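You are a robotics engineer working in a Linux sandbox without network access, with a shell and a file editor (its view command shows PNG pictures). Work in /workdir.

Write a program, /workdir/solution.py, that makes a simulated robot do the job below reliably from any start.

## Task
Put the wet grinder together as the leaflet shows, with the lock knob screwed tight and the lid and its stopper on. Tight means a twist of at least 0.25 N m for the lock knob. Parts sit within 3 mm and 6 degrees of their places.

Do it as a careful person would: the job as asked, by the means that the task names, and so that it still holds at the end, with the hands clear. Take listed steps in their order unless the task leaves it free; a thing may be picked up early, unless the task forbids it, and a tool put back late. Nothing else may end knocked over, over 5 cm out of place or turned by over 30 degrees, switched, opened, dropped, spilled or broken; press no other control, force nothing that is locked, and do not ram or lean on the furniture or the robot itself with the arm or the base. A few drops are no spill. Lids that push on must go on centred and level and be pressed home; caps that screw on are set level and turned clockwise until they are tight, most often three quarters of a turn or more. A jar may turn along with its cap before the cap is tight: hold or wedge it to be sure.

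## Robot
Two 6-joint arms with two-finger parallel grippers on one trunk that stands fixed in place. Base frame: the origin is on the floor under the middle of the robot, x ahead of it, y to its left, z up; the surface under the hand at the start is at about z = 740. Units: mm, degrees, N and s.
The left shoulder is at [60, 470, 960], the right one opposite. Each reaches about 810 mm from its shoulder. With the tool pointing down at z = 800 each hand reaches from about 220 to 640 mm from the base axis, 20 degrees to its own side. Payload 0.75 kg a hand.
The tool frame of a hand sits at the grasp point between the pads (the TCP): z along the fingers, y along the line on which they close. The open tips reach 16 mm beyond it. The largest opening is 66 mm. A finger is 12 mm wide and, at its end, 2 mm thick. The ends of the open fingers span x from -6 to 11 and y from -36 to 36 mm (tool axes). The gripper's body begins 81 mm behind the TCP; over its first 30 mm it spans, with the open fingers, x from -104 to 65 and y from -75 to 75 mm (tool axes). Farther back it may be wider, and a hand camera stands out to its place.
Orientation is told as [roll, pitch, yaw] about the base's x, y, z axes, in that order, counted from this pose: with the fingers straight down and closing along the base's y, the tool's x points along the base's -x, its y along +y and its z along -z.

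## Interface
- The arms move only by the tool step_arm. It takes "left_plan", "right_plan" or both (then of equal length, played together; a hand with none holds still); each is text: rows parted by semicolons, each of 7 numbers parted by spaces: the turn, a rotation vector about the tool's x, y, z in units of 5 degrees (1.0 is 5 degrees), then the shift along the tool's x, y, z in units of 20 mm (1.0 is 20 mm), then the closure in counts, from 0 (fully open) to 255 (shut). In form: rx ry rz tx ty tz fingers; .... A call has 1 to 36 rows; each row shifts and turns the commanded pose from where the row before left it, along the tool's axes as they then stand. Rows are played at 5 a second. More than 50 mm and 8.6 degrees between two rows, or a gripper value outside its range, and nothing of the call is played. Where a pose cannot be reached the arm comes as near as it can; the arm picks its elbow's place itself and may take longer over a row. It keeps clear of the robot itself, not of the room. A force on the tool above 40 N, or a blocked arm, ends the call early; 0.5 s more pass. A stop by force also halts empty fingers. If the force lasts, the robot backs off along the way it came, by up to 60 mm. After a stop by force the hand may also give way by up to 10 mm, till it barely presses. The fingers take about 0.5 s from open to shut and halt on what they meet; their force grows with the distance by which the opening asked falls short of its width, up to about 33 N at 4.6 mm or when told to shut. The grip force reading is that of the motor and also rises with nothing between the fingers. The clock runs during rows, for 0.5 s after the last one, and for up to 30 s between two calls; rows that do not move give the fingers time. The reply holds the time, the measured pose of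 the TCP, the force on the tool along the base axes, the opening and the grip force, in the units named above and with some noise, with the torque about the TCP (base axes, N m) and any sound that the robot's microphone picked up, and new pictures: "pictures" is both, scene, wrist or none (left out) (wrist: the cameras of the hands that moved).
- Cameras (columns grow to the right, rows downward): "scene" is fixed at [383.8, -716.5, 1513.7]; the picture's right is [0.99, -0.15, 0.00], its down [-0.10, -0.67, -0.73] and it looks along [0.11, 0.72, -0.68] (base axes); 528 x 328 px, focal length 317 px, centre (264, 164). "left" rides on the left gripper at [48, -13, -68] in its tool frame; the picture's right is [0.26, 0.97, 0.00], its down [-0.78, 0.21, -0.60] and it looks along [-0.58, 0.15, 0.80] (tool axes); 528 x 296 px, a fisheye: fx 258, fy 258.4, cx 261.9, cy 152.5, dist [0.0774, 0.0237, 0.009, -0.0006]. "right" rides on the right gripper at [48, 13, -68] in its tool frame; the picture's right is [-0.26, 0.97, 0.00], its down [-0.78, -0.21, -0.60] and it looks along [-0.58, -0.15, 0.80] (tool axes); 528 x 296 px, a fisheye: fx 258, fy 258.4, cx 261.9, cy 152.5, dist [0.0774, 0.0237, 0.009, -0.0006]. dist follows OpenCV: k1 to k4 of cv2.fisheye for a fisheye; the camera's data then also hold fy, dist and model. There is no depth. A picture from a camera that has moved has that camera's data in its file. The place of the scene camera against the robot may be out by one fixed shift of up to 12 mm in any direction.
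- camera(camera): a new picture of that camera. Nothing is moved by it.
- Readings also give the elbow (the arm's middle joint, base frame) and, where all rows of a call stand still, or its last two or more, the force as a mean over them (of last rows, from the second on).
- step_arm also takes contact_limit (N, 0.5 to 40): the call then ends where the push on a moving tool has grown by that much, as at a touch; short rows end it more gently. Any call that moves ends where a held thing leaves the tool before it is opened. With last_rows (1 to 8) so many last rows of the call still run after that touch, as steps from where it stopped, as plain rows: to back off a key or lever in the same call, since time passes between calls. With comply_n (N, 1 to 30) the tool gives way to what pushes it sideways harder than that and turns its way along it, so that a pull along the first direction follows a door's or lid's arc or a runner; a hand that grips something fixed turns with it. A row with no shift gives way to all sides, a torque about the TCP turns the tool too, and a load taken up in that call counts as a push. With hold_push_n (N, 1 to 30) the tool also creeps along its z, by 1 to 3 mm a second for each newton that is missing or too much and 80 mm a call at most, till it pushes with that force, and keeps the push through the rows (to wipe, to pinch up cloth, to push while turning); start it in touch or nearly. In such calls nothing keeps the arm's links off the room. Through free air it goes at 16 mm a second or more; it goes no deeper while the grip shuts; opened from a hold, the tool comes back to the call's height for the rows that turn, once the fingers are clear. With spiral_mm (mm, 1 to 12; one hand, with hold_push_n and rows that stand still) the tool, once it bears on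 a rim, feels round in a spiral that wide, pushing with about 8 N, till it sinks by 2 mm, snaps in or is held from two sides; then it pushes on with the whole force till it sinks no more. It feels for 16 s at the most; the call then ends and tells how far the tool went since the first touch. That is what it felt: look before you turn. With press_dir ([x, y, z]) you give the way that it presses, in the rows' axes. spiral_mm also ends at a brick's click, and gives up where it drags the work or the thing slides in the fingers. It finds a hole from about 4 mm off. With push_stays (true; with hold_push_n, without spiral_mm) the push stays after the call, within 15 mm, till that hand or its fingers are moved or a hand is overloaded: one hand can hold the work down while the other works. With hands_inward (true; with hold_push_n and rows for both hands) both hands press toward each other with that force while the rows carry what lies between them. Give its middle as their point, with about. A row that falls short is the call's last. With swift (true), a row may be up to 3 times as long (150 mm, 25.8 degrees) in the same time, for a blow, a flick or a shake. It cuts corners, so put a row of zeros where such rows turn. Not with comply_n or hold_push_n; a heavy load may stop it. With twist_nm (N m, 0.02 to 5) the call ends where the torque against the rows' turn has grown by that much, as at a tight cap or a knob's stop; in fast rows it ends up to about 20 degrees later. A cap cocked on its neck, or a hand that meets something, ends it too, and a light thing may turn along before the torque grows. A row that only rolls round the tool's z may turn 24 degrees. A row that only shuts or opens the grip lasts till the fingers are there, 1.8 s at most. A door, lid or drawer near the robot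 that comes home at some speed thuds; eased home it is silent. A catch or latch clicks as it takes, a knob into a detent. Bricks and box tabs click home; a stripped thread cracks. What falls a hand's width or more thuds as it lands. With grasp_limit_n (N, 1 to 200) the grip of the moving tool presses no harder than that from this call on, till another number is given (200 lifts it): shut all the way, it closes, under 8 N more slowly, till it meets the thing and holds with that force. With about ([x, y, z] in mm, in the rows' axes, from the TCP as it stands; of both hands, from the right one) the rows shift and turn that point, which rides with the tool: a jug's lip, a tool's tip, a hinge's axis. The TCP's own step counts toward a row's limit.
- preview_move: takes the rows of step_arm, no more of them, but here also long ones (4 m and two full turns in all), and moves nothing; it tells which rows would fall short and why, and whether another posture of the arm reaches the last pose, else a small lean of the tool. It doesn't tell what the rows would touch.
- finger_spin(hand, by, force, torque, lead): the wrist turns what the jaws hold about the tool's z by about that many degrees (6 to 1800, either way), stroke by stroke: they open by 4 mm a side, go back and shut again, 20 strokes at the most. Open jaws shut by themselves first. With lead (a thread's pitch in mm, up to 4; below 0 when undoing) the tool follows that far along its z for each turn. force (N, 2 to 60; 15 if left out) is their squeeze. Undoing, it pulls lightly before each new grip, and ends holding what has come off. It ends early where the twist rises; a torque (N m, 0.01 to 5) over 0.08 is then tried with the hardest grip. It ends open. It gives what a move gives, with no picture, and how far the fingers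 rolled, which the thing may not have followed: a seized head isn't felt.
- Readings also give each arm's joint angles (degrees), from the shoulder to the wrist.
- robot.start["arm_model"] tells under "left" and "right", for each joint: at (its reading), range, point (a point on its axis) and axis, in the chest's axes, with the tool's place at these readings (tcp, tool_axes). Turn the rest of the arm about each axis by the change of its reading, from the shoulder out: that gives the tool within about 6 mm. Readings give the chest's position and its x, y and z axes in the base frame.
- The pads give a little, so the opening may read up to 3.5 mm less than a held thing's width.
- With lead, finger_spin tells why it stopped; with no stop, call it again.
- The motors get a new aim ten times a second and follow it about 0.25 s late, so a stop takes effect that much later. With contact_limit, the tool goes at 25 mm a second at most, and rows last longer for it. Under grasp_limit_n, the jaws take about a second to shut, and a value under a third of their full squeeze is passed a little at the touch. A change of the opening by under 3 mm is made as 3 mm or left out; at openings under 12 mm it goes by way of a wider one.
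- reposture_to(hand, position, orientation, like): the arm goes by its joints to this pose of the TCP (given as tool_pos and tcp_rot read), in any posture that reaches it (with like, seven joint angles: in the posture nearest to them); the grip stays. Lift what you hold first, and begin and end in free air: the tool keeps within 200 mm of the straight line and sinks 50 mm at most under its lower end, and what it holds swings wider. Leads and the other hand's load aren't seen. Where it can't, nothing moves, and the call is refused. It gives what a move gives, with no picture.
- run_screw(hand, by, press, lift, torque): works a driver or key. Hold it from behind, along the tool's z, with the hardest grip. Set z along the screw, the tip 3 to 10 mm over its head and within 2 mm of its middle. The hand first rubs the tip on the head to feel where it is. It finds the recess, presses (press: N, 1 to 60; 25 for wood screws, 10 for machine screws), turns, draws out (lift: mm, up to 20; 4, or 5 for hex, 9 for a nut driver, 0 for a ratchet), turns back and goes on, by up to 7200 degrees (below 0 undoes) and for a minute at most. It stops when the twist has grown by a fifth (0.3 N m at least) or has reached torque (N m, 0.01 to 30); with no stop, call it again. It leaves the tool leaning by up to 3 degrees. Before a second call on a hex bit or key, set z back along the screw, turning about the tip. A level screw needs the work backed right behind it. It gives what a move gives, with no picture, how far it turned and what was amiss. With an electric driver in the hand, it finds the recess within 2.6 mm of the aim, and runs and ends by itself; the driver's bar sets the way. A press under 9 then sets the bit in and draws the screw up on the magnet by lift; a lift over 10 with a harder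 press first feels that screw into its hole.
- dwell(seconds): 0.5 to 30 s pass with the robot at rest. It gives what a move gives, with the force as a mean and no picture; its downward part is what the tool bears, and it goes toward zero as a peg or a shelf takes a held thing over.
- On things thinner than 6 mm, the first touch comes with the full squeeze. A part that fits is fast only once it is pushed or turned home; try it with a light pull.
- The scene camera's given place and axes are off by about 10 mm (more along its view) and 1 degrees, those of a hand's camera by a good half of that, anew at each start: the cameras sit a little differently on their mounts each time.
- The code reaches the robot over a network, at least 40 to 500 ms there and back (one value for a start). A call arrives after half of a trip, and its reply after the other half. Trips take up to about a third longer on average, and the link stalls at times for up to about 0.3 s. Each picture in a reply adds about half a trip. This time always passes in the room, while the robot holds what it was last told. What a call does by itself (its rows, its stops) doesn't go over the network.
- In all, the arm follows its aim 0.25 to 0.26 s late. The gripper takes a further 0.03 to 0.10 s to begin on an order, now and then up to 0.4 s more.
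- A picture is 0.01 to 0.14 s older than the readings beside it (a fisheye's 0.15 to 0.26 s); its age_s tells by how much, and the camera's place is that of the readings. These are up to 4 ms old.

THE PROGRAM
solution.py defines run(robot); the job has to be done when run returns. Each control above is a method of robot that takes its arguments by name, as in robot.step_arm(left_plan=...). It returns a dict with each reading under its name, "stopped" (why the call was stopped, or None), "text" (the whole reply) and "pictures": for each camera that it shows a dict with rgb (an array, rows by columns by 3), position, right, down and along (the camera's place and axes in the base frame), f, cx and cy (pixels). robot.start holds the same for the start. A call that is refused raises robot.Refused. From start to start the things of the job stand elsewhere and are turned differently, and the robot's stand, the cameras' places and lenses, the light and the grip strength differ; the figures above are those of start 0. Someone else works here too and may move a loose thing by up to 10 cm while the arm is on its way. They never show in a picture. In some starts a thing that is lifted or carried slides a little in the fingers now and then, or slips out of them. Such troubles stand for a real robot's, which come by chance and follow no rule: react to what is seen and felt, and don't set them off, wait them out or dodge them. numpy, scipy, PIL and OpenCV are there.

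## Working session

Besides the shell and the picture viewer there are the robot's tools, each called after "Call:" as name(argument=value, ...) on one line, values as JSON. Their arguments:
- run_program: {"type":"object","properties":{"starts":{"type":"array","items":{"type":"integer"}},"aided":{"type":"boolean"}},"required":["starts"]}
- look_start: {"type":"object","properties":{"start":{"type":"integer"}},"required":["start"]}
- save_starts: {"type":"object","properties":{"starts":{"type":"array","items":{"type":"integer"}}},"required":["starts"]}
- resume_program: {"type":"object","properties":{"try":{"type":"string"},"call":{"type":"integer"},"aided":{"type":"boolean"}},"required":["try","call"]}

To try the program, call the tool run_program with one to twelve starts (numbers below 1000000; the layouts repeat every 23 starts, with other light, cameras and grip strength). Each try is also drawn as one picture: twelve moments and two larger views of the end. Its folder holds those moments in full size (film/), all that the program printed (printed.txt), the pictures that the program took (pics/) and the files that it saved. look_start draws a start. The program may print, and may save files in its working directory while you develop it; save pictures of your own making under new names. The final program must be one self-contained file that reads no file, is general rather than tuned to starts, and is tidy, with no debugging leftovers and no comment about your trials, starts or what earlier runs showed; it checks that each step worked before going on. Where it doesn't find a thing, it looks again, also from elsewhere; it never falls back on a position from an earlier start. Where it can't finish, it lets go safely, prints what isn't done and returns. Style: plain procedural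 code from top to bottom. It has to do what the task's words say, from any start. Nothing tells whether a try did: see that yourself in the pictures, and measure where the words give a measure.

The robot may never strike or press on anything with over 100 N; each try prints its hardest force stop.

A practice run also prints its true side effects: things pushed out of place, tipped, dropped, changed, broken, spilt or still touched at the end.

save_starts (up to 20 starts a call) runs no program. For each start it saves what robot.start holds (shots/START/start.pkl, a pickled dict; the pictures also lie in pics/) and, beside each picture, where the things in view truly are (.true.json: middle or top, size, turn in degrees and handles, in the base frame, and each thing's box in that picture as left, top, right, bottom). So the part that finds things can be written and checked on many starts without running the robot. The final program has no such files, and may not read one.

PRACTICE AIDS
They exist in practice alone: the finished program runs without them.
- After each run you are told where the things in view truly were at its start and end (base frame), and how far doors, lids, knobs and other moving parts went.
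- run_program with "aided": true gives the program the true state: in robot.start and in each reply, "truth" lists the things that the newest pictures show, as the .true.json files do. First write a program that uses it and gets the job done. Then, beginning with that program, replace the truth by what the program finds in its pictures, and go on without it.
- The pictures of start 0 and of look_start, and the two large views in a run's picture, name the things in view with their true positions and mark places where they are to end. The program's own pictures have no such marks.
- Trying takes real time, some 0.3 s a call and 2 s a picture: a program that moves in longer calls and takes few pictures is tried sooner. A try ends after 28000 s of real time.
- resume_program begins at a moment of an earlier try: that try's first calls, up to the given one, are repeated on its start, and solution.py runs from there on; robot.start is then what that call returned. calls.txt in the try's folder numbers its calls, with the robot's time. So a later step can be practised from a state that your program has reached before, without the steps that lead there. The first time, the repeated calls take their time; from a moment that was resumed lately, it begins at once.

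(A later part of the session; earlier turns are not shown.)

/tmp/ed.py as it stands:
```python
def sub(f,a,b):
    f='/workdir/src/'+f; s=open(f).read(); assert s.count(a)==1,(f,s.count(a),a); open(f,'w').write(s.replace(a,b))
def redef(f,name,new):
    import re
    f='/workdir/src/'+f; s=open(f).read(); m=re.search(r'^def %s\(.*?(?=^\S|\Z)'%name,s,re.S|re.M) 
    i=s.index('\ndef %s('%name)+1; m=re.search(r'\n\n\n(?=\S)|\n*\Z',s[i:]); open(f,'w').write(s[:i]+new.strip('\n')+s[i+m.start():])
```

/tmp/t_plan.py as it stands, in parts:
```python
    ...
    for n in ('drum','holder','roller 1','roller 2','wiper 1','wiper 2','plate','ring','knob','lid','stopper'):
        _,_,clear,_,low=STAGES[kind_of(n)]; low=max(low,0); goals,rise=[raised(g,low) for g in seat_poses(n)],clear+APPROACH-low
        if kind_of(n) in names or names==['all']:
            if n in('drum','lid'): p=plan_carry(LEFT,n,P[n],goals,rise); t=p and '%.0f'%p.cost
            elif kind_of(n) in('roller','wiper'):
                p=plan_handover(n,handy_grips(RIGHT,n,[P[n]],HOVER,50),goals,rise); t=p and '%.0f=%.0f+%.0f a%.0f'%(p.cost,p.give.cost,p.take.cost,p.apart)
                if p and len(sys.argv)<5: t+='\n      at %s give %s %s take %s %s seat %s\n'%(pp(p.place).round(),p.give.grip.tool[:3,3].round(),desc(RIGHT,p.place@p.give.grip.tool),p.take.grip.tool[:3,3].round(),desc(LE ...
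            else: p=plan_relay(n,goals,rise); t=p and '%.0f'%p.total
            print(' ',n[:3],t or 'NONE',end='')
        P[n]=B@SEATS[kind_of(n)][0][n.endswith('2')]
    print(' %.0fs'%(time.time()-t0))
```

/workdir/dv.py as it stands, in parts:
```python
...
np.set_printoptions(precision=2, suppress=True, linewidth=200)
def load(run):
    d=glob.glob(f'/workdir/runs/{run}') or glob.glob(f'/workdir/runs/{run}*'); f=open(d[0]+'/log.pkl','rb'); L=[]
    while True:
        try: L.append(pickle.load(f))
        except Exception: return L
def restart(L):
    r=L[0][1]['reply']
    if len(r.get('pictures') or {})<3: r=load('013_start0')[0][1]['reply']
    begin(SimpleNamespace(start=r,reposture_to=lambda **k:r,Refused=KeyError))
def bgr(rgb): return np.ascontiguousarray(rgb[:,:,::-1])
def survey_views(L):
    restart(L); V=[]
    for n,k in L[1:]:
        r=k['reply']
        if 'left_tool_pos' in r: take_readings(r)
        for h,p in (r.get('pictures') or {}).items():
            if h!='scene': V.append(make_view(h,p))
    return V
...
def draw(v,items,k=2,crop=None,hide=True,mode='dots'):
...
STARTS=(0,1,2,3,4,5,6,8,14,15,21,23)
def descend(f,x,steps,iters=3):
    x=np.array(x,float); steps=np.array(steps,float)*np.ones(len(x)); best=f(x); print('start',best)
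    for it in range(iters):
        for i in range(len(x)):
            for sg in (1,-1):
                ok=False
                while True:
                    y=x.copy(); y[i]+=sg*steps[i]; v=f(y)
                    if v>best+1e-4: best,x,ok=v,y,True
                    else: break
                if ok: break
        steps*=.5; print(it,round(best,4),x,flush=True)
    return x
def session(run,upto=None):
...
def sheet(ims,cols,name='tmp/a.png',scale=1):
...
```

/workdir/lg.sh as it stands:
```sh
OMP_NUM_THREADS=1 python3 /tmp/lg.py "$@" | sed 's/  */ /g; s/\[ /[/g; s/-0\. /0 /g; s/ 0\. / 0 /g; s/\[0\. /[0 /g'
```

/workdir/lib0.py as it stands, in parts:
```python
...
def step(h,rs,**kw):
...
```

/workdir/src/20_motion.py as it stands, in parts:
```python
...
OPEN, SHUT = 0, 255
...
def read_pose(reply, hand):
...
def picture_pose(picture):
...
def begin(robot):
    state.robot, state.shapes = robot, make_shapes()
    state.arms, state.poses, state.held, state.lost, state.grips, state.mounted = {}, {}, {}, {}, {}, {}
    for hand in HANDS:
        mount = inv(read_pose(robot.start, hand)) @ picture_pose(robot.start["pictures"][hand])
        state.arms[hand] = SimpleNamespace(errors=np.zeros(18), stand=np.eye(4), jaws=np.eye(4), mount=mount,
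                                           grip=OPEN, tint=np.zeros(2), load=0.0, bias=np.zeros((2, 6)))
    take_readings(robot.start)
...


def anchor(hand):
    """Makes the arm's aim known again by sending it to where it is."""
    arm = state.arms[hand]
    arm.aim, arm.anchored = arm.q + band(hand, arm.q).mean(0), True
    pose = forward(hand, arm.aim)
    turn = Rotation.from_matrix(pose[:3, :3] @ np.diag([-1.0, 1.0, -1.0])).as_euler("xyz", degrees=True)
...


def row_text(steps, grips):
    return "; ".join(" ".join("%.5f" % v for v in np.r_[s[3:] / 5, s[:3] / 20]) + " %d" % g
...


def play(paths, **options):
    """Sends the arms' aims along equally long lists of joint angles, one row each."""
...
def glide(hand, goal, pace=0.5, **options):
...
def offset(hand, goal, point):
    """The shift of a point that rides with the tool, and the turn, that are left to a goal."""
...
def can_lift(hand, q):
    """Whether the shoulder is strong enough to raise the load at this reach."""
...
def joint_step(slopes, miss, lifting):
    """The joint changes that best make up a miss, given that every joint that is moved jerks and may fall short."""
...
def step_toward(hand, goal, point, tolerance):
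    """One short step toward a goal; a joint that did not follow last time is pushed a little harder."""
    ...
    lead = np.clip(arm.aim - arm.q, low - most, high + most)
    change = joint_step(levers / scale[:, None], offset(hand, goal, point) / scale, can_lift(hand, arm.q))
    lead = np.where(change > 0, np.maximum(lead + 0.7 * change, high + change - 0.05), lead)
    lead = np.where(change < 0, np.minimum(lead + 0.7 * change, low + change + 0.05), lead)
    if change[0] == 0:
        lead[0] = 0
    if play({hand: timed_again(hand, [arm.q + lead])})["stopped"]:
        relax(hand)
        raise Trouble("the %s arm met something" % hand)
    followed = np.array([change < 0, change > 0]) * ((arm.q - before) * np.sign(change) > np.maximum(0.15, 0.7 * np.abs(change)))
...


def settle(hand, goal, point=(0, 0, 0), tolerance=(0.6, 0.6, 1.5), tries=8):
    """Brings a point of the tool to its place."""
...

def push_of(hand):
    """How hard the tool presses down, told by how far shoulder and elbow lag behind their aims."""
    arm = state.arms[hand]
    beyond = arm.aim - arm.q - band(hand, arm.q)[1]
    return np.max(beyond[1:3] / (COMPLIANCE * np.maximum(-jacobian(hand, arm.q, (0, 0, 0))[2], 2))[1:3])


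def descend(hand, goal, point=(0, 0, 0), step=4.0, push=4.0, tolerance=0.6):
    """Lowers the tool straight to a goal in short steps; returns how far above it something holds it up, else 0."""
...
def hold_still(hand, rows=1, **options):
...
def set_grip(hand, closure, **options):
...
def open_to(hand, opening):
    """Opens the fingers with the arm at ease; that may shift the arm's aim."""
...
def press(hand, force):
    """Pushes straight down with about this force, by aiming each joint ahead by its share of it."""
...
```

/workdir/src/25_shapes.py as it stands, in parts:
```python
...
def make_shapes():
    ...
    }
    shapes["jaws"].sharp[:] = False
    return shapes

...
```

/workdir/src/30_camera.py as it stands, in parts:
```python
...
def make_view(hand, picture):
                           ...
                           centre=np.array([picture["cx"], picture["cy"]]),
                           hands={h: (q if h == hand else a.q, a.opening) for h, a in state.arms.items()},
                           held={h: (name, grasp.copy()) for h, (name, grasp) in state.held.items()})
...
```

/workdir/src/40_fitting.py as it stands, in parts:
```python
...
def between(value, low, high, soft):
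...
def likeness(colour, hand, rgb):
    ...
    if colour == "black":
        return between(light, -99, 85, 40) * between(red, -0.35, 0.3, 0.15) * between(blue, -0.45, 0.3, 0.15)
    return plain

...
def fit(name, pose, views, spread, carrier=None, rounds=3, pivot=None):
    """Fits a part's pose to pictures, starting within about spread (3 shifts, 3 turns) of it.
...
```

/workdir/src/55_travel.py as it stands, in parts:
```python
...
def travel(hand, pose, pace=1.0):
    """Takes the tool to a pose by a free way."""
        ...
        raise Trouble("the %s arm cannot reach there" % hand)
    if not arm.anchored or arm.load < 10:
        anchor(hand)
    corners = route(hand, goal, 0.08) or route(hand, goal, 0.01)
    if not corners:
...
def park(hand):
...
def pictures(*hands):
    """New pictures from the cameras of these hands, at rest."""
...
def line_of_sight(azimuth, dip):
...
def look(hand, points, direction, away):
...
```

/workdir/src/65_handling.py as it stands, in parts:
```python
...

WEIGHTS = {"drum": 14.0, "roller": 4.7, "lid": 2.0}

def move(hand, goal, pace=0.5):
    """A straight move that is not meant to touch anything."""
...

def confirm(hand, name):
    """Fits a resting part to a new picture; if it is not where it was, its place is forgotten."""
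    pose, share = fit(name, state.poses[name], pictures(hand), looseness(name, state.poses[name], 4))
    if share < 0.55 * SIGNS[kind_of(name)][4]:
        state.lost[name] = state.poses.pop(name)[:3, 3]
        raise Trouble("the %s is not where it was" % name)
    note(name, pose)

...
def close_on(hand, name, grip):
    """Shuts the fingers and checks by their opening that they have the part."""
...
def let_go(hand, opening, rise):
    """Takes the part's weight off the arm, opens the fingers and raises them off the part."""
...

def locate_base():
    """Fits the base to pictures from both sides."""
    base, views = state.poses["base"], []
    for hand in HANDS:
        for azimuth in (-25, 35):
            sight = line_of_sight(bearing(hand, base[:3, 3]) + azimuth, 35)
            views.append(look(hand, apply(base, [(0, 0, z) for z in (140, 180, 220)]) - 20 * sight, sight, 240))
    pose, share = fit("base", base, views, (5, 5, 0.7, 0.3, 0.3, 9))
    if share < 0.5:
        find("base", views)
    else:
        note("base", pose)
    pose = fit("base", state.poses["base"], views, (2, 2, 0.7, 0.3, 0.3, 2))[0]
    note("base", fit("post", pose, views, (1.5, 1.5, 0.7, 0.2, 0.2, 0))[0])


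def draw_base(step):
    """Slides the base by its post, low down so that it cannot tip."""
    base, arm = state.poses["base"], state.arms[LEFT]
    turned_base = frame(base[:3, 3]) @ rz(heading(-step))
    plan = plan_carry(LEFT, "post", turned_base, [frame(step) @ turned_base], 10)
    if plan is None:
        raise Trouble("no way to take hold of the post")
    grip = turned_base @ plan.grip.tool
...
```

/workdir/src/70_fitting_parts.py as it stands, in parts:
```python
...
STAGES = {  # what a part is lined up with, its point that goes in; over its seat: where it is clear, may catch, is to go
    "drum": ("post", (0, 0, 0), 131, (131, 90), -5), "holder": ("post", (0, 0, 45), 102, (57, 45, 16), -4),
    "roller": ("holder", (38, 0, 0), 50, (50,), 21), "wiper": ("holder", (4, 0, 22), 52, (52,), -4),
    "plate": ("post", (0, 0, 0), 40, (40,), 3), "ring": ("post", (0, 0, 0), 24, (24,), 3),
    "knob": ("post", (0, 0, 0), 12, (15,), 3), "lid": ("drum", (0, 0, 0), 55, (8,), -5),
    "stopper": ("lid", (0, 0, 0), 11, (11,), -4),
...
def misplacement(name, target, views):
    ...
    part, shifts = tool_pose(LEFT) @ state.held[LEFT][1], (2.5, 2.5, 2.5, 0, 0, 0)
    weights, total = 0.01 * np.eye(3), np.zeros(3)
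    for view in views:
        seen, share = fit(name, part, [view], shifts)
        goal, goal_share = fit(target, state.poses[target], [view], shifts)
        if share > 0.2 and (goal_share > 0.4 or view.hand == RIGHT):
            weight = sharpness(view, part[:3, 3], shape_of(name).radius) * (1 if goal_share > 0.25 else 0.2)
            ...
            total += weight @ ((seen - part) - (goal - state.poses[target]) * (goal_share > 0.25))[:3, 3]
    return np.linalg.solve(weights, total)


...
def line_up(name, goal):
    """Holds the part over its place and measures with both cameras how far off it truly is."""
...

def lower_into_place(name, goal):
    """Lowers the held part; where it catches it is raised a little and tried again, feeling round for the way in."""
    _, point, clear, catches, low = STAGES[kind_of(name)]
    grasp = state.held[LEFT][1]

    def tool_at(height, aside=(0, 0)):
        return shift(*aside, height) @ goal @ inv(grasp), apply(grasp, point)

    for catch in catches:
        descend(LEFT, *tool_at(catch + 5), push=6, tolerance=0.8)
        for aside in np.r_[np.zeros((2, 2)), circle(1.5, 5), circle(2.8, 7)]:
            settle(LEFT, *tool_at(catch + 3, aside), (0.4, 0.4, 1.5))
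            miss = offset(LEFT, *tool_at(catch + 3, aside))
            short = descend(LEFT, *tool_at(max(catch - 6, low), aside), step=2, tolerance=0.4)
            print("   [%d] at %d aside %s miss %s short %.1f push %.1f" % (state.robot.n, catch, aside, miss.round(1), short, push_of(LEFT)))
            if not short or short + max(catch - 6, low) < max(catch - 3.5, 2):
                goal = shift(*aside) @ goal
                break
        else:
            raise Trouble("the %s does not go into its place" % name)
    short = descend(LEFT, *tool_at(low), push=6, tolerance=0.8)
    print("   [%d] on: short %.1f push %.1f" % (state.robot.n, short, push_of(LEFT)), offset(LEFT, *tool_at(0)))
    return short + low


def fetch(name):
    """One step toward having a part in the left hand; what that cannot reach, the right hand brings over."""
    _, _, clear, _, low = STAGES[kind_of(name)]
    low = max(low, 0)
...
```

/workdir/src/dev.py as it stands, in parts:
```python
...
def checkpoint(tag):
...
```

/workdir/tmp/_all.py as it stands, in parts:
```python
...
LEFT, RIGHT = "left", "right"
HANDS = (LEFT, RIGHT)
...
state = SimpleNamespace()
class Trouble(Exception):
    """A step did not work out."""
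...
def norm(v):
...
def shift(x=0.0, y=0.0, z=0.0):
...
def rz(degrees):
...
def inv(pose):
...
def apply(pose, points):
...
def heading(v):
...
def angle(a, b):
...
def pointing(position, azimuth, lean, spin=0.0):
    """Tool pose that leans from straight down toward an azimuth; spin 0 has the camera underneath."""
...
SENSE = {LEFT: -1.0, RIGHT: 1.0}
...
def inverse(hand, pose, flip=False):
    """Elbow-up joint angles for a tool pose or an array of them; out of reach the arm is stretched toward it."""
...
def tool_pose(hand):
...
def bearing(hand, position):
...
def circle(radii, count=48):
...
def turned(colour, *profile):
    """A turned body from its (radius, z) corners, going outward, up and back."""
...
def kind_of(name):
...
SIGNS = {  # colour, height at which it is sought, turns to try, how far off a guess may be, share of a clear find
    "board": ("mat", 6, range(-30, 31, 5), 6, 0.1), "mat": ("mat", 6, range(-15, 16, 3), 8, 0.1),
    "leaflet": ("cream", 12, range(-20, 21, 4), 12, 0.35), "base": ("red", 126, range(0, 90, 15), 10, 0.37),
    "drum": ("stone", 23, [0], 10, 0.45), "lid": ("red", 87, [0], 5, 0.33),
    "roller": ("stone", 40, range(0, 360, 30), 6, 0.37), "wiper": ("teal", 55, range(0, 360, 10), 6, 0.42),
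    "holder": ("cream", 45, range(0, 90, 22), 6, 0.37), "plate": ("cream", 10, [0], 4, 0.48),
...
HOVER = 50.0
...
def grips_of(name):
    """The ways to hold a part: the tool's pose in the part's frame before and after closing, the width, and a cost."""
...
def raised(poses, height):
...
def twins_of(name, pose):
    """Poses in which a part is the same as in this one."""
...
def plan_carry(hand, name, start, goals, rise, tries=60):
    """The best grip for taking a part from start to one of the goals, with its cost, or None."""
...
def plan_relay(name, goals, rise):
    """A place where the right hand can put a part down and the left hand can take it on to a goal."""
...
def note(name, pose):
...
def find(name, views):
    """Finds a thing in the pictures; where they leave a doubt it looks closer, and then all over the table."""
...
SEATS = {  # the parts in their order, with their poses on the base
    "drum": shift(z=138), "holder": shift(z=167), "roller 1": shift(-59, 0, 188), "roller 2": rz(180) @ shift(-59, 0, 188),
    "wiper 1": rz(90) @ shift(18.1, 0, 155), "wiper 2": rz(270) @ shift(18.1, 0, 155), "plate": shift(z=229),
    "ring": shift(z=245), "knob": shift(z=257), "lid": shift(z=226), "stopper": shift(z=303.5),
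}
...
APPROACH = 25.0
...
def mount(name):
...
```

```bash
cd /workdir; cat > /tmp/e1.py <<'E'
exec(open('/tmp/ed.py').read())
sub('20_motion.py','''        mount = inv(read_pose(robot.start, hand)) @ picture_pose(robot.start["pictures"][hand])
''','''        mount = inv(read_pose(robot.start, hand)) @ picture_pose(robot.start["pictures"][hand])
        mount[:3, 3] = 48, 13 * SENSE[hand], -68
''')
sub('30_camera.py','''    arm = state.arms[hand]
    q = inverse(hand, picture_pose(picture) @ inv(arm.mount), arm.q[4] < 0)
''','''    q = state.arms[hand].q
''')
sub('30_camera.py','{h: (q if h == hand else a.q, a.opening) for h, a in state.arms.items()}','{h: (arm.q, arm.opening) for h, arm in state.arms.items()}')
redef('20_motion.py','push_of','''
def push_of(hand):
    """How hard a sinking tool presses down, beyond its load and the joints' friction."""
    arm = state.arms[hand]
    return arm.force[2] + 0.9 * arm.load - 3.0
''')
sub('20_motion.py','''    change = joint_step(levers / scale[:, None], offset(hand, goal, point) / scale, can_lift(hand, arm.q))
''','''    lifting = can_lift(hand, arm.q)
    change = joint_step(levers / scale[:, None], offset(hand, goal, point) / scale, lifting)
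''')
sub('20_motion.py','''    if change[0] == 0:
        lead[0] = 0
''','''    if change[0] == 0:
        lead[0] = 0
    if change[1] == 0 and not lifting:
        lead[1] = (low[1] + high[1]) / 2
''')
sub('40_fitting.py','''        return between(light, -99, 85, 40) * between(red, -0.35, 0.3, 0.15) * between(blue, -0.45, 0.3, 0.15)
''','''        gloss = np.clip(70 - light, 0, 40) / 80
        return between(light, -99, 85, 40) * between(red, -0.35, 0.3 + gloss, 0.15) * between(blue, -0.45 - gloss, 0.3, 0.15)
''')
sub('25_shapes.py','''    shapes["jaws"].sharp[:] = False
''','''    shapes["jaws"].sharp[:] = shapes["knob"].sharp[:] = False
''')
sub('65_handling.py','share < 0.55 * SIGNS','share < 0.4 * SIGNS')
sub('65_handling.py','"lid": 2.0}','"lid": 1.0}')
E
python3 /tmp/e1.py
python3 - <<'E'
s=open('/workdir/dv.py').read()
s=s.replace("def load(run):\n","OLD=[False]\ndef load(run):\n    OLD[0]=run[:3]<'027'\n")
s=s.replace("""    begin(SimpleNamespace(start=r,reposture_to=lambda **k:r,Refused=KeyError))
""","""    begin(SimpleNamespace(start=r,reposture_to=lambda **k:r,Refused=KeyError))
    if OLD[0]:
        for h in HANDS: state.arms[h].mount=inv(read_pose(r,h))@picture_pose(r['pictures'][h])
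_mv=make_view
def make_view(h,p):
    A=state.arms[h]; q=A.q
    if OLD[0]: A.q=inverse(h,picture_pose(p)@inv(A.mount),q[4]<0)
    v=_mv(h,p); A.q=q; return v
""")
s=s.replace("    if len(r.get('pictures') or {})<3: r=load('013_start0')[0][1]['reply']\n","    if len(r.get('pictures') or {})<3: o=OLD[0]; r=load('013_start0')[0][1]['reply']; OLD[0]=o\n")
s=s.replace("def descend(f,x","def climb(f,x")
open('/workdir/dv.py','w').write(s)
E
cat > /tmp/k.py <<'E'
exec(open('/workdir/dv.py').read())
for run,ns in (('026_start4',(923,925,952,954)),('026_start3',range(1150,1340))):
  L,V=session(run,'none')
  for v in V:
    if v.n in ns and 'knob' in v.poses:
        state.poses=dict(v.poses); P,s=fit('knob',v.poses['knob'],[v],(4,4,.7,.4,.4,8)); P2,s2=fit('knob',shift(40,30)@v.poses['knob'],[v],(4,4,.7,.4,.4,8)); print(v.n,v.hand,round(s,2),(P-v.poses['knob'])[:3,3],'absent',round(s2,2))
E
OMP_NUM_THREADS=1 python3 /tmp/k.py; grep -h "in confirm" runs/026_start*/printed.txt | awk '{print $3,$(NF-NF+1)}' >/dev/null; grep -h "in confirm" runs/026_start*/printed.txt | sed 's/.*fit \(.*\) in confirm by \(.\): \([0-9.]*\) .*/\1 \3/' | sort | awk '{k=$1; a[k]=a[k]" "$NF} END{for(k in a) print k,a[k]}'; ls tmp/poses_* | wc -l
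```

```text
923 right 0.61 [0.31 0.22 0.38] absent 0.03
925 right 0.6 [-0.34  0.04  0.16] absent 0.01
952 right 0.62 [-0.16  0.28  0.01] absent 0.01
954 right 0.6 [ 0.08 -0.12 -0.04] absent 0.01
1152 right 0.0 [0. 0. 0.] absent 0.0
1152 left 0.56 [ 0.4   0.42 -0.02] absent 0.03
1158 right 0.55 [ 0.31 -0.01  0.44] absent 0.0
1160 right 0.59 [ 0.02 -0.07  0.63] absent 0.0
1189 left 0.57 [2.07 1.64 0.08] absent 0.01
1191 left 0.57 [ 0.25  0.14 -0.08] absent 0.02
1248 left 0.47 [ 0.    1.8  -0.55] absent 0.16
1258 left 0.47 [ 0.49  0.24 -0.01] absent 0.38
1268 left 0.46 [0.67 0.53 0.13] absent 0.1
1278 left 0.48 [ 0.7   0.3  -0.43] absent 0.29
1288 left 0.46 [ 0.25  0.52 -0.15] absent 0.17
1297 left 0.47 [ 0.7  0.2 -0.1] absent 0.28
1306 left 0.45 [0.47 0.02 0.05] absent 0.08
1315 left 0.47 [ 0.38  0.44 -0.07] absent 0.06
1325 left 0.45 [-0.61  1.89 -0.05] absent 0.28
1335 right 0.0 [0. 0. 0.] absent 0.0
1335 left 0.17 [-2.34  1.07  0.06] absent 0.12
wiper  0.25 0.26 0.43 0.44 0.40 0.40 0.40 0.43
drum  0.47 0.48 0.49 0.51 0.55 0.55 0.55 0.59
lid  0.71 0.80
plate  0.55 0.56 0.57 0.58 0.59 0.62 0.63 0.66
ring  0.58 0.59 0.60 0.62 0.75 0.76 0.76 0.77
stopper  0.40 0.41 0.60 0.62
roller  0.57 0.57 0.58 0.59 0.52 0.55 0.61 0.62
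knob  0.17 0.17 0.18 0.18 0.18 0.18 0.18 0.19 0.30 0.31 0.32 0.32 0.33 0.34 0.35 0.36 0.38 0.41 0.45 0.49
holder  0.01 0.36 0.37 0.38 0.38 0.41 0.41 0.41 0.45 0.46 0.49
23
```

```bash
cd /workdir; python3 - <<'E'
s=open('/tmp/t_plan.py').read()
s=s.replace("goals,rise=[raised(g,low) for g in seat_poses(n)],clear+APPROACH-low","goals,rise=raised(np.array(twins_of(n,B@SEATS[n])),low),clear+APPROACH-low")
s=s.replace("P[n]=B@SEATS[kind_of(n)][0][n.endswith('2')]","P[n]=B@SEATS[n]")
s=s.replace("t=p and '%.0f=%.0f+%.0f a%.0f'%(p.cost,p.give.cost,p.take.cost,p.apart)","t=p and '%.0f'%p.cost")
s=s.replace("if p and len(sys.argv)<5:","if 0:")
s=s.replace("else: p=plan_relay(n,goals,rise); t=p and '%.0f'%p.total","else:\n                p=plan_carry(LEFT,n,P[n],goals,rise); t=p and 'L%.0f'%p.cost\n                if not p: p=plan_relay(n,goals,rise); t=p and '%.0f'%p.total")
open('/tmp/t_plan.py','w').write(s)
E
ls tmp/poses_* | sed 's/.*_//; s/.pkl//' | sort -n | tr '\n' ' '
S=$(ls tmp/poses_* | sed 's/.*_//; s/.pkl//' | sort -n | tr '\n' ' ')
(OMP_NUM_THREADS=1 python3 /tmp/t_find.py $S > tmp/find.txt 2>&1; OMP_NUM_THREADS=1 python3 /tmp/t_plan.py all $S > tmp/plan.txt 2>&1) &
sleep 1; cat > /tmp/k.py <<'E'
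exec(open('/workdir/dv.py').read())
ims=[]
for run in ('026_start3','026_start4'):
  L,V=session(run,'none')
  for n,k in L:
    if n=='checkpoint' and k['tag'].endswith(' on') and k['tag'][:3]=='rol':
        name=k['tag'][:-3]; state.poses=dict(k['state']['poses'])
        for v in V:
            if v.n==k['n'] and v.hand==LEFT:
                P,s=fit(name,state.poses[name],[v],(2,2,6,2,2,3)); print(run,name,v.hand,round(s,2),(P-state.poses[name])[:3,3])
                ims.append(draw(v,[(name,state.poses[name])],1.5))
sheet(ims,2)
E
OMP_NUM_THREADS=1 python3 /tmp/k.py
```

```text
0 1 2 3 4 5 6 7 8 9 10 11 12 13 14 15 16 17 18 19 20 21 23 026_start3 roller 1 left 0.13 [ 0.39 -0.22 -4.66]
026_start3 roller 2 left 0.18 [-2.58  0.13  0.16]
026_start4 roller 1 left 0.09 [ 0.36  1.55 -0.67]
026_start4 roller 2 left 0.07 [-0.32  0.92 -0.7 ]
```

View /workdir/tmp/a.png

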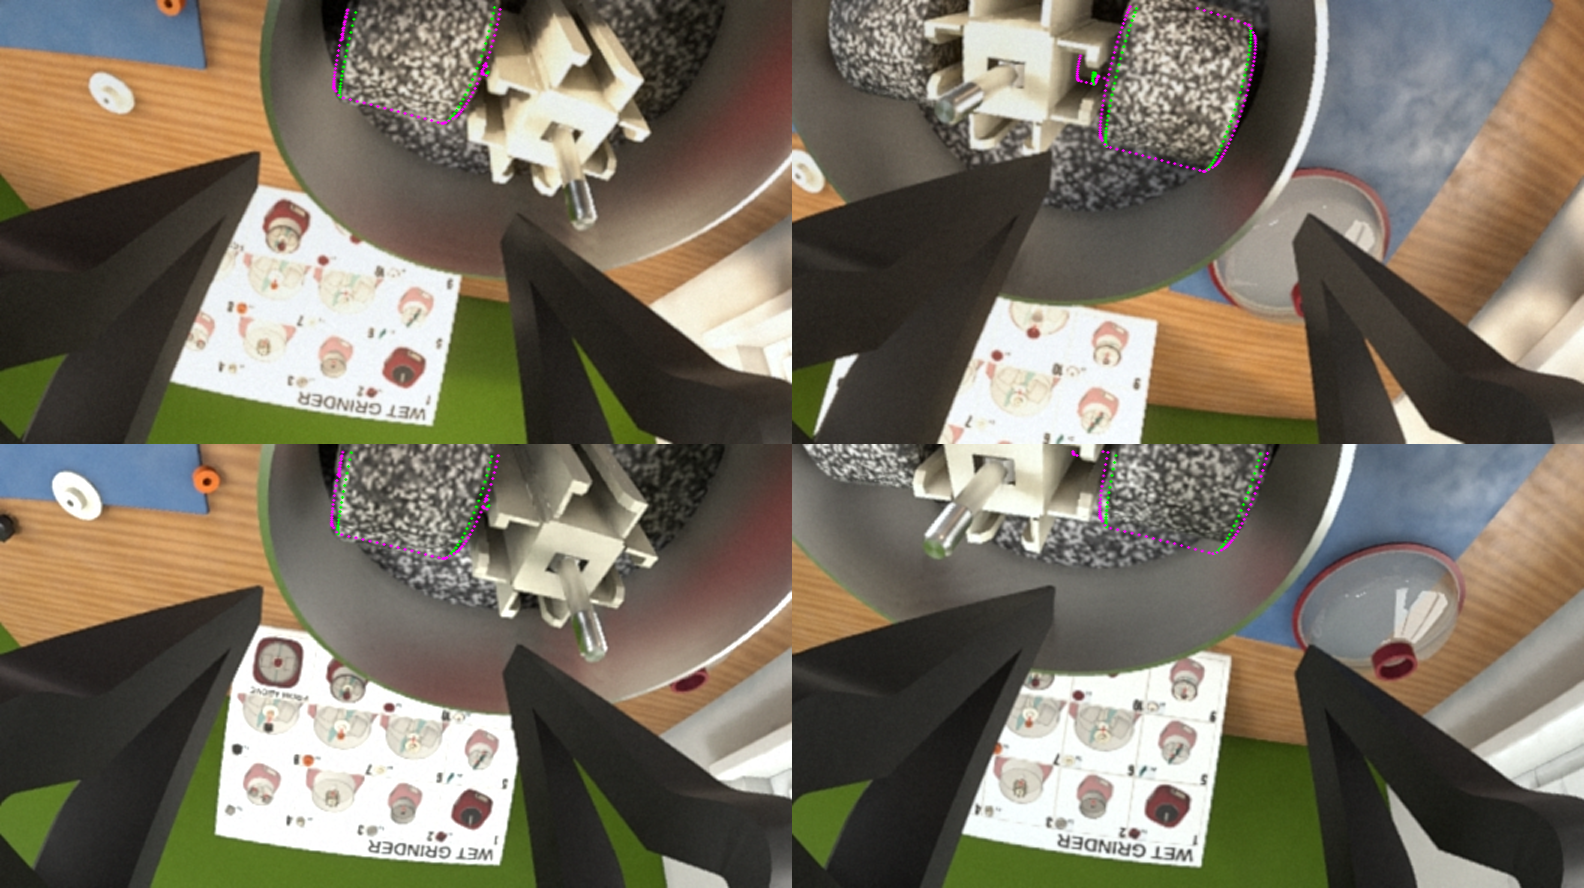

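```bash
cd /workdir; sed -n '/knob lined up/,$p' runs/026_start3/printed.txt | cut -c1-150; ./lg.sh 026_start3 left 1236 1262 | cut -c1-200
```

```text
== knob lined up: call 1213 t 1750 cpu 102
   [1227] at 15 aside [0. 0.] miss [-0.8 -0.4 -1.7 -0.4 -0.9 -0. ] short 5.0 push 6.1
   [1238] at 15 aside [0. 0.] miss [ 0.2 -0.  -1.4 -0.2 -0.9  0.1] short 0.0 push 0.8
   [1239] on: short 4.2 push 9.9 [ 0.19 -0.54 -7.23 -1.03 -1.59  0.03]
   [1243] knob 7.2 high, turned 95, push 7.1 torque 0.10
   [1248] fit knob in regrip_knob by l: 0.38 d [-0.1  1.9 -0.8 -0.1 -0.1  2.1]
   [1251] close_on left knob opening 36.3
   [1253] knob 6.3 high, turned 299, push -1.9 torque 0.13
   [1258] fit knob in regrip_knob by l: 0.38 d [ 0.5  0.2  0.  -0.1 -0.1  0.8]
   [1261] close_on left knob opening 36.3
   [1263] knob 5.1 high, turned 299, push -1.3 torque 0.16
   [1268] fit knob in regrip_knob by l: 0.37 d [ 0.7  0.5  0.2  0.  -0.1 -0.1]
   [1272] close_on left knob opening 36.3
   [1273] knob 4.4 high, turned 299, push 0.1 torque 0.11
   [1278] fit knob in regrip_knob by l: 0.38 d [ 0.7  0.3 -0.6  0.2  0.1  0.4]
   [1282] close_on left knob opening 36.3
   [1283] knob 3.3 high, turned 299, push -0.5 torque 0.11
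   [1288] fit knob in regrip_knob by l: 0.38 d [ 0.2  0.5 -0.2  0.1  0.1 -0.4]
   [1291] close_on left knob opening 36.3
   [1292] knob 2.2 high, turned 299, push -0.2 torque 0.11
   [1297] fit knob in regrip_knob by l: 0.37 d [ 0.7  0.2 -0.2 -0.  -0.  -0.1]
   [1300] close_on left knob opening 36.6
   [1301] knob 1.1 high, turned 300, push -5.3 torque 0.11
   [1306] fit knob in regrip_knob by l: 0.38 d [ 0.5  0.   0.1 -0.2 -0.2 -0.4]
   [1309] close_on left knob opening 36.6
   [1310] knob 0.1 high, turned 298, push -4.8 torque 0.74
   [1315] fit knob in regrip_knob by l: 0.40 d [ 0.4  0.4 -0.  -0.2 -0.2  0.1]
   [1318] close_on left knob opening 36.8
   [1319] stopped: stopped in row 3 (left hand): the torque grew by the amount asked; the commanded pose is now the measured one
   [1320] knob -0.8 high, turned 6, push -3.9 torque -0.02
   [1325] fit knob in regrip_knob by l: 0.38 d [-0.6  1.9 -0.  -0.1 -0.1 -3.1]
   [1328] close_on left knob opening 36.6
   [1329] stopped: stopped in row 3 (left hand): the torque grew by the amount asked; the commanded pose is now the measured one
   [1330] knob -0.6 high, turned 5, push -3.7 torque 0.01
   [1335] fit knob in put_on by l: 0.23 d [-1.   0.1  0.1 -0.1 -0.3 22.8]
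== knob on: call 1335 t 1960 cpu 104
   [1341] fit lid in confirm by l: 0.80 d [-0.2 -0.1 -0.  -0.  -0.1 -0. ]
   [1343] fit lid in confirm by l: 0.71 d [ 0.1  0.2  0.1  0.  -0.1 -0. ]
   [1350] close_on left lid opening 47.6
   [1352] fit lid in measure_grasp by l: 0.40 d [-0.2  0.3 -0.2 -0.1 -0.3  0. ]
== lid held: call 1352 t 1985 cpu 104
   [1367] fit lid in measure_grasp by rrl: 0.44 d [-0.5  0.7  0.9 -0.8 -0.1  0.5]
   [1367] fit lid in misplacement by r: 0.39 d [ 0.3 -0.6 -1.   0.   0.   0. ]
   [1367] fit drum in misplacement by r: 0.59 d [ 0.5 -0.7  0.6  0.   0.  -0. ]
   [1367] fit lid in misplacement by r: 0.53 d [-1.1 -0.7  0.7 -0.  -0.  -0. ]
   [1367] fit drum in misplacement by r: 0.62 d [ 0.3 -0.3  0.1 -0.  -0.   0. ]
   [1367] fit lid in misplacement by l: 0.49 d [-1.1  0.1  0.5 -0.   0.   0. ]
   [1367] fit drum in misplacement by l: 0.00 d [0. 0. 0. 0. 0. 0.]
   error [-0.17 -0.13 -0.73] views 72 apart
== lid lined up: call 1367 t 2014 cpu 107
   [1399] at 8 aside [0. 0.] miss [-1.3  0.5 -2.  -1.  -0.3 -0.4] short 0.0 push 1.7
   [1406] on: short 4.2 push 3.8 [-1.5   0.98  0.84 -0.2   0.28 -0.27]
   [1417] fit lid in put_on by l: 0.80 d [ 0.6 -0.8 -0.4  0.3 -0.3  0.1]
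== lid on: call 1417 t 2065 cpu 107
   [1423] fit stopper in confirm by r: 0.62 d [ 0.5  0.  -0.2  0.   0.1  0. ]
   [1425] fit stopper in confirm by r: 0.60 d [-0.   0.1 -0.1  0.   0.1 -0. ]
   [1432] close_on right stopper opening 16.6
   [1434] fit stopper in measure_grasp by r: 0.60 d [ 1.7 -0.2 -0.1 -0.4  0.3 -0.1]
   [1437] fit stopper in measure_grasp by r: 0.60 d [ 0.  -0.  -0.  -0.2 -0.2  0. ]
   [1454] fit stopper in confirm by l: 0.41 d [ 0.3 -0.3 -0.6  0.1  0.1  0. ]
   [1456] fit stopper in confirm by l: 0.40 d [ 0.9 -1.1 -0.9  0.1  0.1  0. ]
   [1462] close_on left stopper opening 16.6
   [1464] fit stopper in measure_grasp by l: 0.28 d [ 0.1  0.2 -1.4 -0.5 -0.6  0.2]
== stopper held: call 1464 t 2133 cpu 109
   [1478] fit stopper in measure_grasp by rrl: 0.34 d [ 0.3 -0.1  0.3  0.4  0.3 -0.2]
   [1478] fit stopper in misplacement by r: 0.27 d [-0.3  0.3  0.   0.  -0.  -0. ]
   [1478] fit lid in misplacement by r: 0.30 d [ 0.8 -2.2  0.5 -0.   0.   0. ]
   [1478] fit stopper in misplacement by r: 0.35 d [ 0.8 -0.4  0.2  0.  -0.  -0. ]
   [1478] fit lid in misplacement by r: 0.41 d [-0.3 -1.3  1.  -0.   0.   0. ]
   [1478] fit stopper in misplacement by l: 0.42 d [-0.2 -0.4 -0.5 -0.  -0.   0. ]
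   [1478] fit lid in misplacement by l: 0.66 d [ 0.4 -1.1  0.4  0.  -0.   0. ]
   error [-0.57  0.57 -0.57] views 86 apart
== stopper lined up: call 1478 t 2160 cpu 111
   [1487] at 11 aside [0. 0.] miss [-0.   0.4 -0.3 -0.7 -0.7 -0.1] short 2.8 push 4.1
   [1498] at 11 aside [0. 0.] miss [-0.2  0.1 -1.  -0.2 -0.3 -0.3] short 0.0 push 2.6
   [1506] on: short 3.6 push 5.7 [-0.16  0.44  0.44  0.05  0.35  0.06]
   [1517] fit stopper in put_on by l: 0.50 d [-0.4 -0.2 -0.1  0.2  0.7  0. ]
== stopper on: call 1517 t 2201 cpu 112
DONE
1236 r1 [454.2 156.7 1036.9] dA [37.6 32.7 46.3 2.6 103. -55. ] dq [37.6 32.7 46.3 2.6 103. -55. ] lag [0 -0.3 -0.5 0.2 0.2 -0.2] Fz 3 
1237 r1 [454.5 156.5 1033.9] dA [0 0.1 0 0. 0 0. ] dq [0 0.2 0.2 -0.1 -0.1 0 ] lag [0 -0.4 -0.6 0.2 0.3 -0.2] Fz -2 
1238 r1 [453.9 156.7 1031.4] dA [0 0 0.4 0 0. 0 ] dq [0 0.3 -0.1 0 0.3 -0.1] lag [0 -0.7 -0.2 0.2 0 -0.1] Fz -2 
1239 r1 [453.9 156.8 1031.3] dA [0 -1.9 1.8 0 -1.7 0 ] dq [0 -0.6 1.1 -0.1 -1. 0.1] lag [0 -2. 0.6 0.3 -0.8 -0.2] Fz 7 
1242 r1 [453.9 156.8 1031.3] dA [0 0 0.3 0 -0.2 0 ] dq [0 -0.1 0.3 0 -0.2 0 ] lag [0 -1.9 0.6 0.3 -0.7 -0.1] Fz 7 
1243 r10 [453.5 154.7 1031.1] dA [0 0 0. 0 0. -94.9] dq [0 -0.1 0.3 0.1 -0.4 -94.5] lag [0 -1.8 0.3 0.2 -0.3 -0.5] Fz 4 
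1244 r3 [453.4 154.7 1031.2] dA [0 0.6 -0.9 -0.2 0.4 0.5] dq [0 -0.1 0.1 0.1 -0.1 -0.2] lag [0 -1.1 -0.7 -0.1 0.2 0.2] Fz -6 
1245 r3 [453.5 154.7 1031.1] dA [0 0 0. 0 0. 0.] dq [0 -0.1 0.1 -0.1 -0.2 0 ] lag [0 -1. -0.8 0 0.4 0.2] Fz 2 
1246 reposture_to [453. 155. 1031.2] dA [0 -0.1 0.2 0 -0.2 -0.2] dq [0 0.1 -0.2 -0.1 0.4 0 ] lag [0 -1.3 -0.4 0.1 -0.2 0 ] Fz -4 
1247 r14 [453.1 155.1 1031.2] dA [0 0 0. 0 0. 299.7] dq [-0.1 -0.1 0.2 0 -0.5 299.3] lag [0 -1.2 -0.6 0.1 0.3 0.4] Fz 1 
1248 r2 [453. 155. 1031.2] dA [0 0 0. 0 0. 0.] dq [0 0 0 0. 0 0.2] lag [0 -1.2 -0.6 0.1 0.3 0.2] Fz -0 
1249 r1 [452. 155.7 1029.7] dA [0 -1.5 2.1 -0.3 -1.4 0 ] dq [0 -0.8 1.7 0 -1.2 0.1] lag [0 -1.9 -0.2 -0.2 0.1 0.1] Fz 5 
1250 r3 [451.7 155.6 1029.6] dA [0 0 0. 0 0. 0.] dq [0 -0.1 0.1 0 -0.1 0 ] lag [-0.1 -1.8 -0.3 -0.2 0.1 0.1] Fz 4 
1251 r4 [451.6 155.6 1029.6] dA [0 0 0. 0 0. 0.] dq [0 -0.1 0.1 -0.1 -0.1 -0.1] lag [-0.1 -1.7 -0.4 -0.1 0.2 0.2] Fz 2 
1252 r1 [451.7 155.6 1029.5] dA [0.1 0 0.5 0 -0.4 0 ] dq [0 0 0 0 0 -0.] lag [0 -1.8 0.1 -0.1 -0.2 0.2] Fz 5 
1253 r31 [452.3 154.9 1028.4] dA [0 0 0. 0 0. -300.] dq [0.2 -0.2 0.5 -0.3 -0.4 -299.5] lag [-0.2 -1.6 -0.4 0.2 0.3 -0.4] Fz 0 
1254 r3 [452.4 154.8 1028.4] dA [0.2 0.4 -0.1 -0.2 -0.1 0.4] dq [0 0 -0.1 0 0 -0.1] lag [0 -1.2 -0.5 0 0.1 0.1] Fz 1 
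1255 r3 [451.9 155.3 1028.5] dA [0 0 0. 0 0. 0.] dq [0 0 -0.1 0 0.3 0 ] lag [0 -1.2 -0.4 0 -0.2 0.1] Fz -2 
1256 reposture_to [451.9 155.3 1028.6] dA [0 0.1 -0.1 0 0.3 -0.1] dq [0 0 0 0 0. 0.] lag [0 -1.2 -0.5 0 0.1 0 ] Fz 0 
1257 r14 [450.7 155.5 1028.8] dA [0 0 0. 0 0. 299.7] dq [0 0 -0.1 0.1 0.1 299.1] lag [0 -1.2 -0.5 -0.1 0 0.6] Fz -1 
1258 r2 [450.7 155.5 1028.9] dA [0 0 0. 0 0. 0.] dq [0 0 0 0. 0 0.4] lag [0 -1.2 -0.5 -0.1 0 0.2] Fz -0 
1259 r1 [451.9 156.7 1027.7] dA [0 -1. 0.9 -0.4 -0.8 0 ] dq [0 -0.3 0.8 -0.5 -0.8 0.1] lag [0 -1.8 -0.3 0.1 0 0.1] Fz 4 
1260 r3 [451.1 156.7 1027.8] dA [0 0 0. 0 0. 0.] dq [0 -0.1 0.2 0.1 0 0 ] lag [0 -1.7 -0.5 0 0 0.1] Fz 5 
1261 r4 [451.1 156.7 1027.8] dA [0 0 0. 0 0. 0.] dq [0 -0.1 0.1 -0.1 -0.1 0 ] lag [-0.1 -1.6 -0.6 0.1 0.1 0.1] Fz 4 
1262 r1 [451.1 156.7 1027.7] dA [0.1 0 0.6 0 -0.3 0 ] dq [0 -0.1 0.2 0 -0.2 0 ] lag [0 -1.6 -0.1 0 0 0.1] Fz 6 
```

```bash
cd /workdir; cat > src/80_job.py <<'E'
# ---------------------------------------------------------------- the lock knob

STROKE = 150.0
TWIST = 0.5


def roll_wrist(to, pace, **options):
    """Rolls the left wrist to an angle; lower angles are clockwise from above."""
    arm = state.arms[LEFT]
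    aims = np.linspace(arm.aim, np.r_[arm.aim[:5], to], int(abs(to - arm.aim[5]) / pace) + 2)[1:]
    stopped = play({LEFT: aims}, **options)["stopped"]
    if stopped:
        anchor(LEFT)
    return stopped


def over_knob(knob):
    return pointing(knob[:3, 3] + (0, 0, 24), heading(tool_pose(LEFT)[:3, 1]) - 90, 0)


def regrip_knob():
    """Rolls the open left hand back and takes hold of the knob on the stud."""
    knob = state.poses["knob"]
    if norm(offset(LEFT, over_knob(knob), (0, 0, 0))[:3]) > 9:
        set_grip(LEFT, OPEN)
        travel(LEFT, pointing(knob[:3, 3] + (0, 0, 44), bearing(LEFT, knob[:3, 3]), 0))
        move(LEFT, over_knob(knob), 0.3)
    if roll_wrist(STROKE, 22):
        raise Trouble("the left wrist could not roll back")
    knob, share = fit("knob", knob, pictures(LEFT), (3, 3, 2, 0.7, 0.7, 10))
    if share < 0.2:
        del state.mounted["knob"]
        lose("knob", "the knob has left the stud")
    state.poses["knob"] = knob
    settle(LEFT, over_knob(knob), tolerance=(1.2, 1.2, 1.5), tries=4)
    close_on(LEFT, "knob", grips_of("knob")[0])


def screw_down():
    """Turns the knob on the stud clockwise, stroke by stroke, till the twist stops two strokes in a row."""
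    arm, seat, stops = state.arms[LEFT], state.poses["base"] @ state.mounted["knob"], 0
    park(RIGHT)
    for _ in range(14):
        if arm.grip != SHUT:
            regrip_knob()
        grasp, start = inv(tool_pose(LEFT)) @ state.poses["knob"], arm.q[5]
        height = (state.poses["knob"] - seat)[2, 3]
        if height > 5 and push_of(LEFT) < 2:
            step_toward(LEFT, raised(tool_pose(LEFT), -2), (0, 0, 0), (1.5, 1.5, 0.7))
        stops = stops + 1 if roll_wrist(-STROKE, 4 if stops else 10, twist_nm=TWIST) else 0
        print("   [%d] knob %.1f high, turned %.0f, push %.1f torque %.2f" % (state.robot.n, height, start - arm.q[5], push_of(LEFT), arm.torque[2]))
        state.poses["knob"] = tool_pose(LEFT) @ grasp
        open_to(LEFT, 56)
        if stops > 1 and start - arm.q[5] < 25:
            move(LEFT, raised(tool_pose(LEFT), HOVER), 0.4)
            return check_seat("knob")
    raise Trouble("the knob does not get tight")


# ---------------------------------------------------------------- the job

def check_seat(name):
    """Looks whether a part sits in its place; a roller's stone shows against the drum's only if it hangs too high."""
    seat, views = state.poses["base"] @ state.mounted[name], pictures(LEFT)
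    pose, share = fit(name, seat, views, (2, 2, 6, 2, 2, 30 if name == "knob" else 3))
    if share > 0.25 and (pose - seat)[2, 3] > 7:
        del state.mounted[name]
        state.poses[name] = pose
        raise Trouble("the %s sits too high" % name)
    if share < 0.12 and kind_of(name) != "roller":
        del state.mounted[name]
        lose(name, "the %s is not in its place" % name)


def put_on(name):
    """Puts the part that the left hand holds in its place."""
    goal = line_up(name, state.poses["base"] @ state.seat)
    checkpoint(name + " lined up")
    lower_into_place(name, goal)
    if name in ("lid", "stopper"):
        press(LEFT, 23)
    state.mounted[name] = state.seat
    if name == "knob":
        state.poses[name] = tool_pose(LEFT) @ state.held.pop(LEFT)[1]
    else:
        let_go(LEFT, state.release, HOVER)
        note("base", state.poses["base"])
        check_seat(name)


def mount(name):
    for _ in range(8):
        if "base" in state.lost:
            locate_base()
        if name in state.mounted:
            return screw_down() if name == "knob" else None
        if LEFT in state.held:
            put_on(name)
        else:
            fetch(name)
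    raise Trouble("the %s does not get into the left hand" % name)


def recover():
    """Brings both hands to rest, draws the empty ones back and raises what is held clear of the grinder."""
    for hand in sorted(HANDS, key=lambda hand: hand in state.held):
        steady(hand)
        hold_still(hand, 4)
        if hand in state.held:
            name, grasp = state.held[hand]
            x, y, z = (tool_pose(hand) @ grasp - state.poses["base"] @ SEATS[name])[:3, 3]
            rise = STAGES[kind_of(name)][2] + APPROACH - z if np.hypot(x, y) < 15 else 30
            if 0 < rise and z < 200:
                glide(hand, raised(tool_pose(hand), rise), 0.3)
        else:
            open_to(hand, state.arms[hand].opening + 8)
            glide(hand, tool_pose(hand) @ shift(z=-40), 0.4)


def persist(step, *arguments):
    """Does a step, going on from wherever a trouble has left it."""
    for attempt in range(8):
        try:
            if attempt:
                recover()
            return step(*arguments)
        except (Trouble, state.robot.Refused) as trouble:
            print("Trouble: %s." % trouble)
            checkpoint("trouble %d" % state.robot.n)
    raise Trouble("too many troubles")


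def work():
    try:
        if "base" not in state.poses:
            persist(take_stock)
            checkpoint("stock")
        if not state.mounted and not state.held:
            persist(bring_base_near)
            checkpoint("base")
        for name in SEATS:
            if name not in state.mounted:
                persist(mount, name)
                checkpoint(name + " on")
        for hand in HANDS:
            persist(park, hand)
        print("DONE")
    except Trouble:
        print("Not put on: %s." % ", ".join(name for name in SEATS if name not in state.mounted))
E
cat > /tmp/e1.py <<'E'
exec(open('/tmp/ed.py').read())
sub('55_travel.py','''    if not arm.anchored or arm.load < 10:
        anchor(hand)
''','''    steady(hand)
''')
sub('20_motion.py','''def row_text(''','''def steady(hand):
    """Anchors the arm, except under a load that it would sink with."""
    if not state.arms[hand].anchored or state.arms[hand].load < 10:
        anchor(hand)


def row_text(''')
sub('65_handling.py','''def confirm(hand, name):''','''def lose(name, reason):
    """Gives up a part's known pose, keeping only where to look for it."""
    state.lost[name] = state.poses.pop(name)[:3, 3]
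    raise Trouble(reason)


def confirm(hand, name):''')
sub('65_handling.py','''        state.lost[name] = state.poses.pop(name)[:3, 3]
        raise Trouble("the %s is not where it was" % name)
''','''        lose(name, "the %s is not where it was" % name)
''')
redef('65_handling.py','locate_base','''
def locate_base():
    """Fits the base to pictures that the free hands take from both sides."""
    base, views = state.poses["base"], []
    for hand, azimuth in product([hand for hand in HANDS if hand not in state.held], (-25, 35)):
        sight = line_of_sight(bearing(hand, base[:3, 3]) + azimuth, 35)
        views.append(look(hand, apply(base, [(0, 0, z) for z in (140, 180, 220)]) - 20 * sight, sight, 240))
    pose, share = fit("base", base, views, (5, 5, 0.7, 0.3, 0.3, 9))
    if share < 0.45:
        for name in ["post", *state.mounted]:
            state.poses.pop(name)
        try:
            find("base", views)
            pose = state.poses["base"]
        finally:
            note("base", base)
        if state.mounted:
            pose = min((pose @ rz(turn) for turn in range(0, 360, 90)), key=lambda turned: angle(turned[:3, 0], base[:3, 0]))
    note("base", pose)
    pose = fit("base", pose, views, (2, 2, 0.7, 0.3, 0.3, 2))[0]
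    note("base", fit("post", pose, views, (1.5, 1.5, 0.7, 0.2, 0.2, 0))[0])
    state.lost.pop("base", None)
''')
sub('70_fitting_parts.py','''    weights, total = 0.01 * np.eye(3), np.zeros(3)
''','''    weights, total, found = 0.01 * np.eye(3), np.zeros(3), 0.0
''')
sub('70_fitting_parts.py','''        if share > 0.2 and (goal_share''','''        found = max(found, goal_share)
        if share > 0.2 and (goal_share''')
sub('70_fitting_parts.py','''    return np.linalg.solve(weights, total)
''','''    if found < 0.15:
        state.lost["base"] = state.poses["base"][:3, 3]
        raise Trouble("the %s is not where it was" % target)
    return np.linalg.solve(weights, total)
''')
redef('70_fitting_parts.py','lower_into_place','''
def lower_into_place(name, goal):
    """Lowers the held part; where it catches it is raised a little and tried again, feeling round for the way in."""
    _, point, _, catches, low = STAGES[kind_of(name)]
    grasp = state.held[LEFT][1]

    def tool_at(height, aside=(0, 0)):
        return shift(*aside, height) @ goal @ inv(grasp), apply(grasp, point)

    for catch in catches:
        descend(LEFT, *tool_at(catch + 5), step=5, push=6, tolerance=0.8)
        for aside in np.r_[np.zeros((2, 2)), circle(1.5, 5), circle(2.8, 7)]:
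            settle(LEFT, *tool_at(catch + 3, aside), (0.45, 0.45, 2))
            miss = offset(LEFT, *tool_at(catch + 3, aside))
            short = descend(LEFT, *tool_at(max(catch - 6, low), aside), step=2, tolerance=0.4)
            print("   [%d] at %d aside %s miss %s short %.1f push %.1f" % (state.robot.n, catch, aside, miss.round(1), short, push_of(LEFT)))
            if not short or short + max(catch - 6, low) < max(catch - 3.5, 2):
                goal = shift(*aside) @ goal
                break
        else:
            raise Trouble("the %s does not go into its place" % name)
    for push in (5, 11):
        height = low + descend(LEFT, *tool_at(low), push=push, tolerance=0.8)
        print("   [%d] on: height %.1f push %.1f" % (state.robot.n, height, push_of(LEFT)), offset(LEFT, *tool_at(0)))
        if height < max(low, 0) + (7.5 if name == "knob" else 4):
            return
    raise Trouble("the %s stays %.0f mm too high" % (name, height))
''')
sub('20_motion.py','''step=4.0, push=4.0''','''step=4.0, push=3.5''')
E
python3 /tmp/e1.py; grep -h "in misplacement" runs/026_start[34]/printed.txt | grep -E "fit (post|holder|drum|lid) " | awk '{print $1,$3,$7,$8}' | awk '{k=$1" "$2; a[k]=a[k]" "$3$4} END{for(k in a) print k,a[k]}' | sort -t'[' -k2 -n | tr '\n' ';'; cat tmp/find.txt
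```

```text
[105] drum  r:0.45 r:0.36 l:0.38;[105] post  r:0.67 r:0.64 l:0.00;[110] drum  r:0.50 r:0.48 l:0.37;[110] post  r:0.78 r:0.62 l:0.00;[198] drum  r:0.47 r:0.43 l:0.44;[198] post  r:0.68 r:0.65 l:0.00;[269] holder  r:0.30 r:0.37 l:0.37;[269] post  r:0.61 r:0.46 l:0.25;[351] holder  r:0.28 r:0.42 l:0.41;[351] post  r:0.61 r:0.50 l:0.30;[382] holder  r:0.07 r:0.28 l:0.41;[422] holder  r:0.02 r:0.27 l:0.40;[457] holder  r:0.04 r:0.27 l:0.38;[469] holder  r:0.05 r:0.18 l:0.40;[498] holder  r:0.04 r:0.28 l:0.39;[548] holder  r:0.29 r:0.25 l:0.22;[572] holder  r:0.39 r:0.29 l:0.30;[604] holder  r:0.39 r:0.30 l:0.31;[619] holder  r:0.42 r:0.19 l:0.30;[682] holder  r:0.33 r:0.10 l:0.26;[703] holder  r:0.41 r:0.38 l:0.03;[763] holder  r:0.36 r:0.37 l:0.01;[800] post  r:0.63 r:0.53 l:0.00;[861] holder  r:0.39 r:0.35 l:0.00;[896] holder  r:0.35 r:0.37 l:0.00;[898] post  r:0.51 r:0.52 l:0.32;[939] holder  r:0.41 r:0.39 l:0.08;[1037] post  r:0.66 r:0.55 l:0.45;[1126] post  r:0.70 r:0.42 l:0.32;[1213] post  r:0.59 r:0.54 l:0.00;[1367] drum  r:0.59 r:0.62 l:0.00;[1367] lid  r:0.39 r:0.53 l:0.49;[1478] lid  r:0.30 r:0.41 l:0.66;0 25s 232.0 bas 0.53 
1 29s 240.0 bas 0.55 
2 29s 184.0 bas 0.54 
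```

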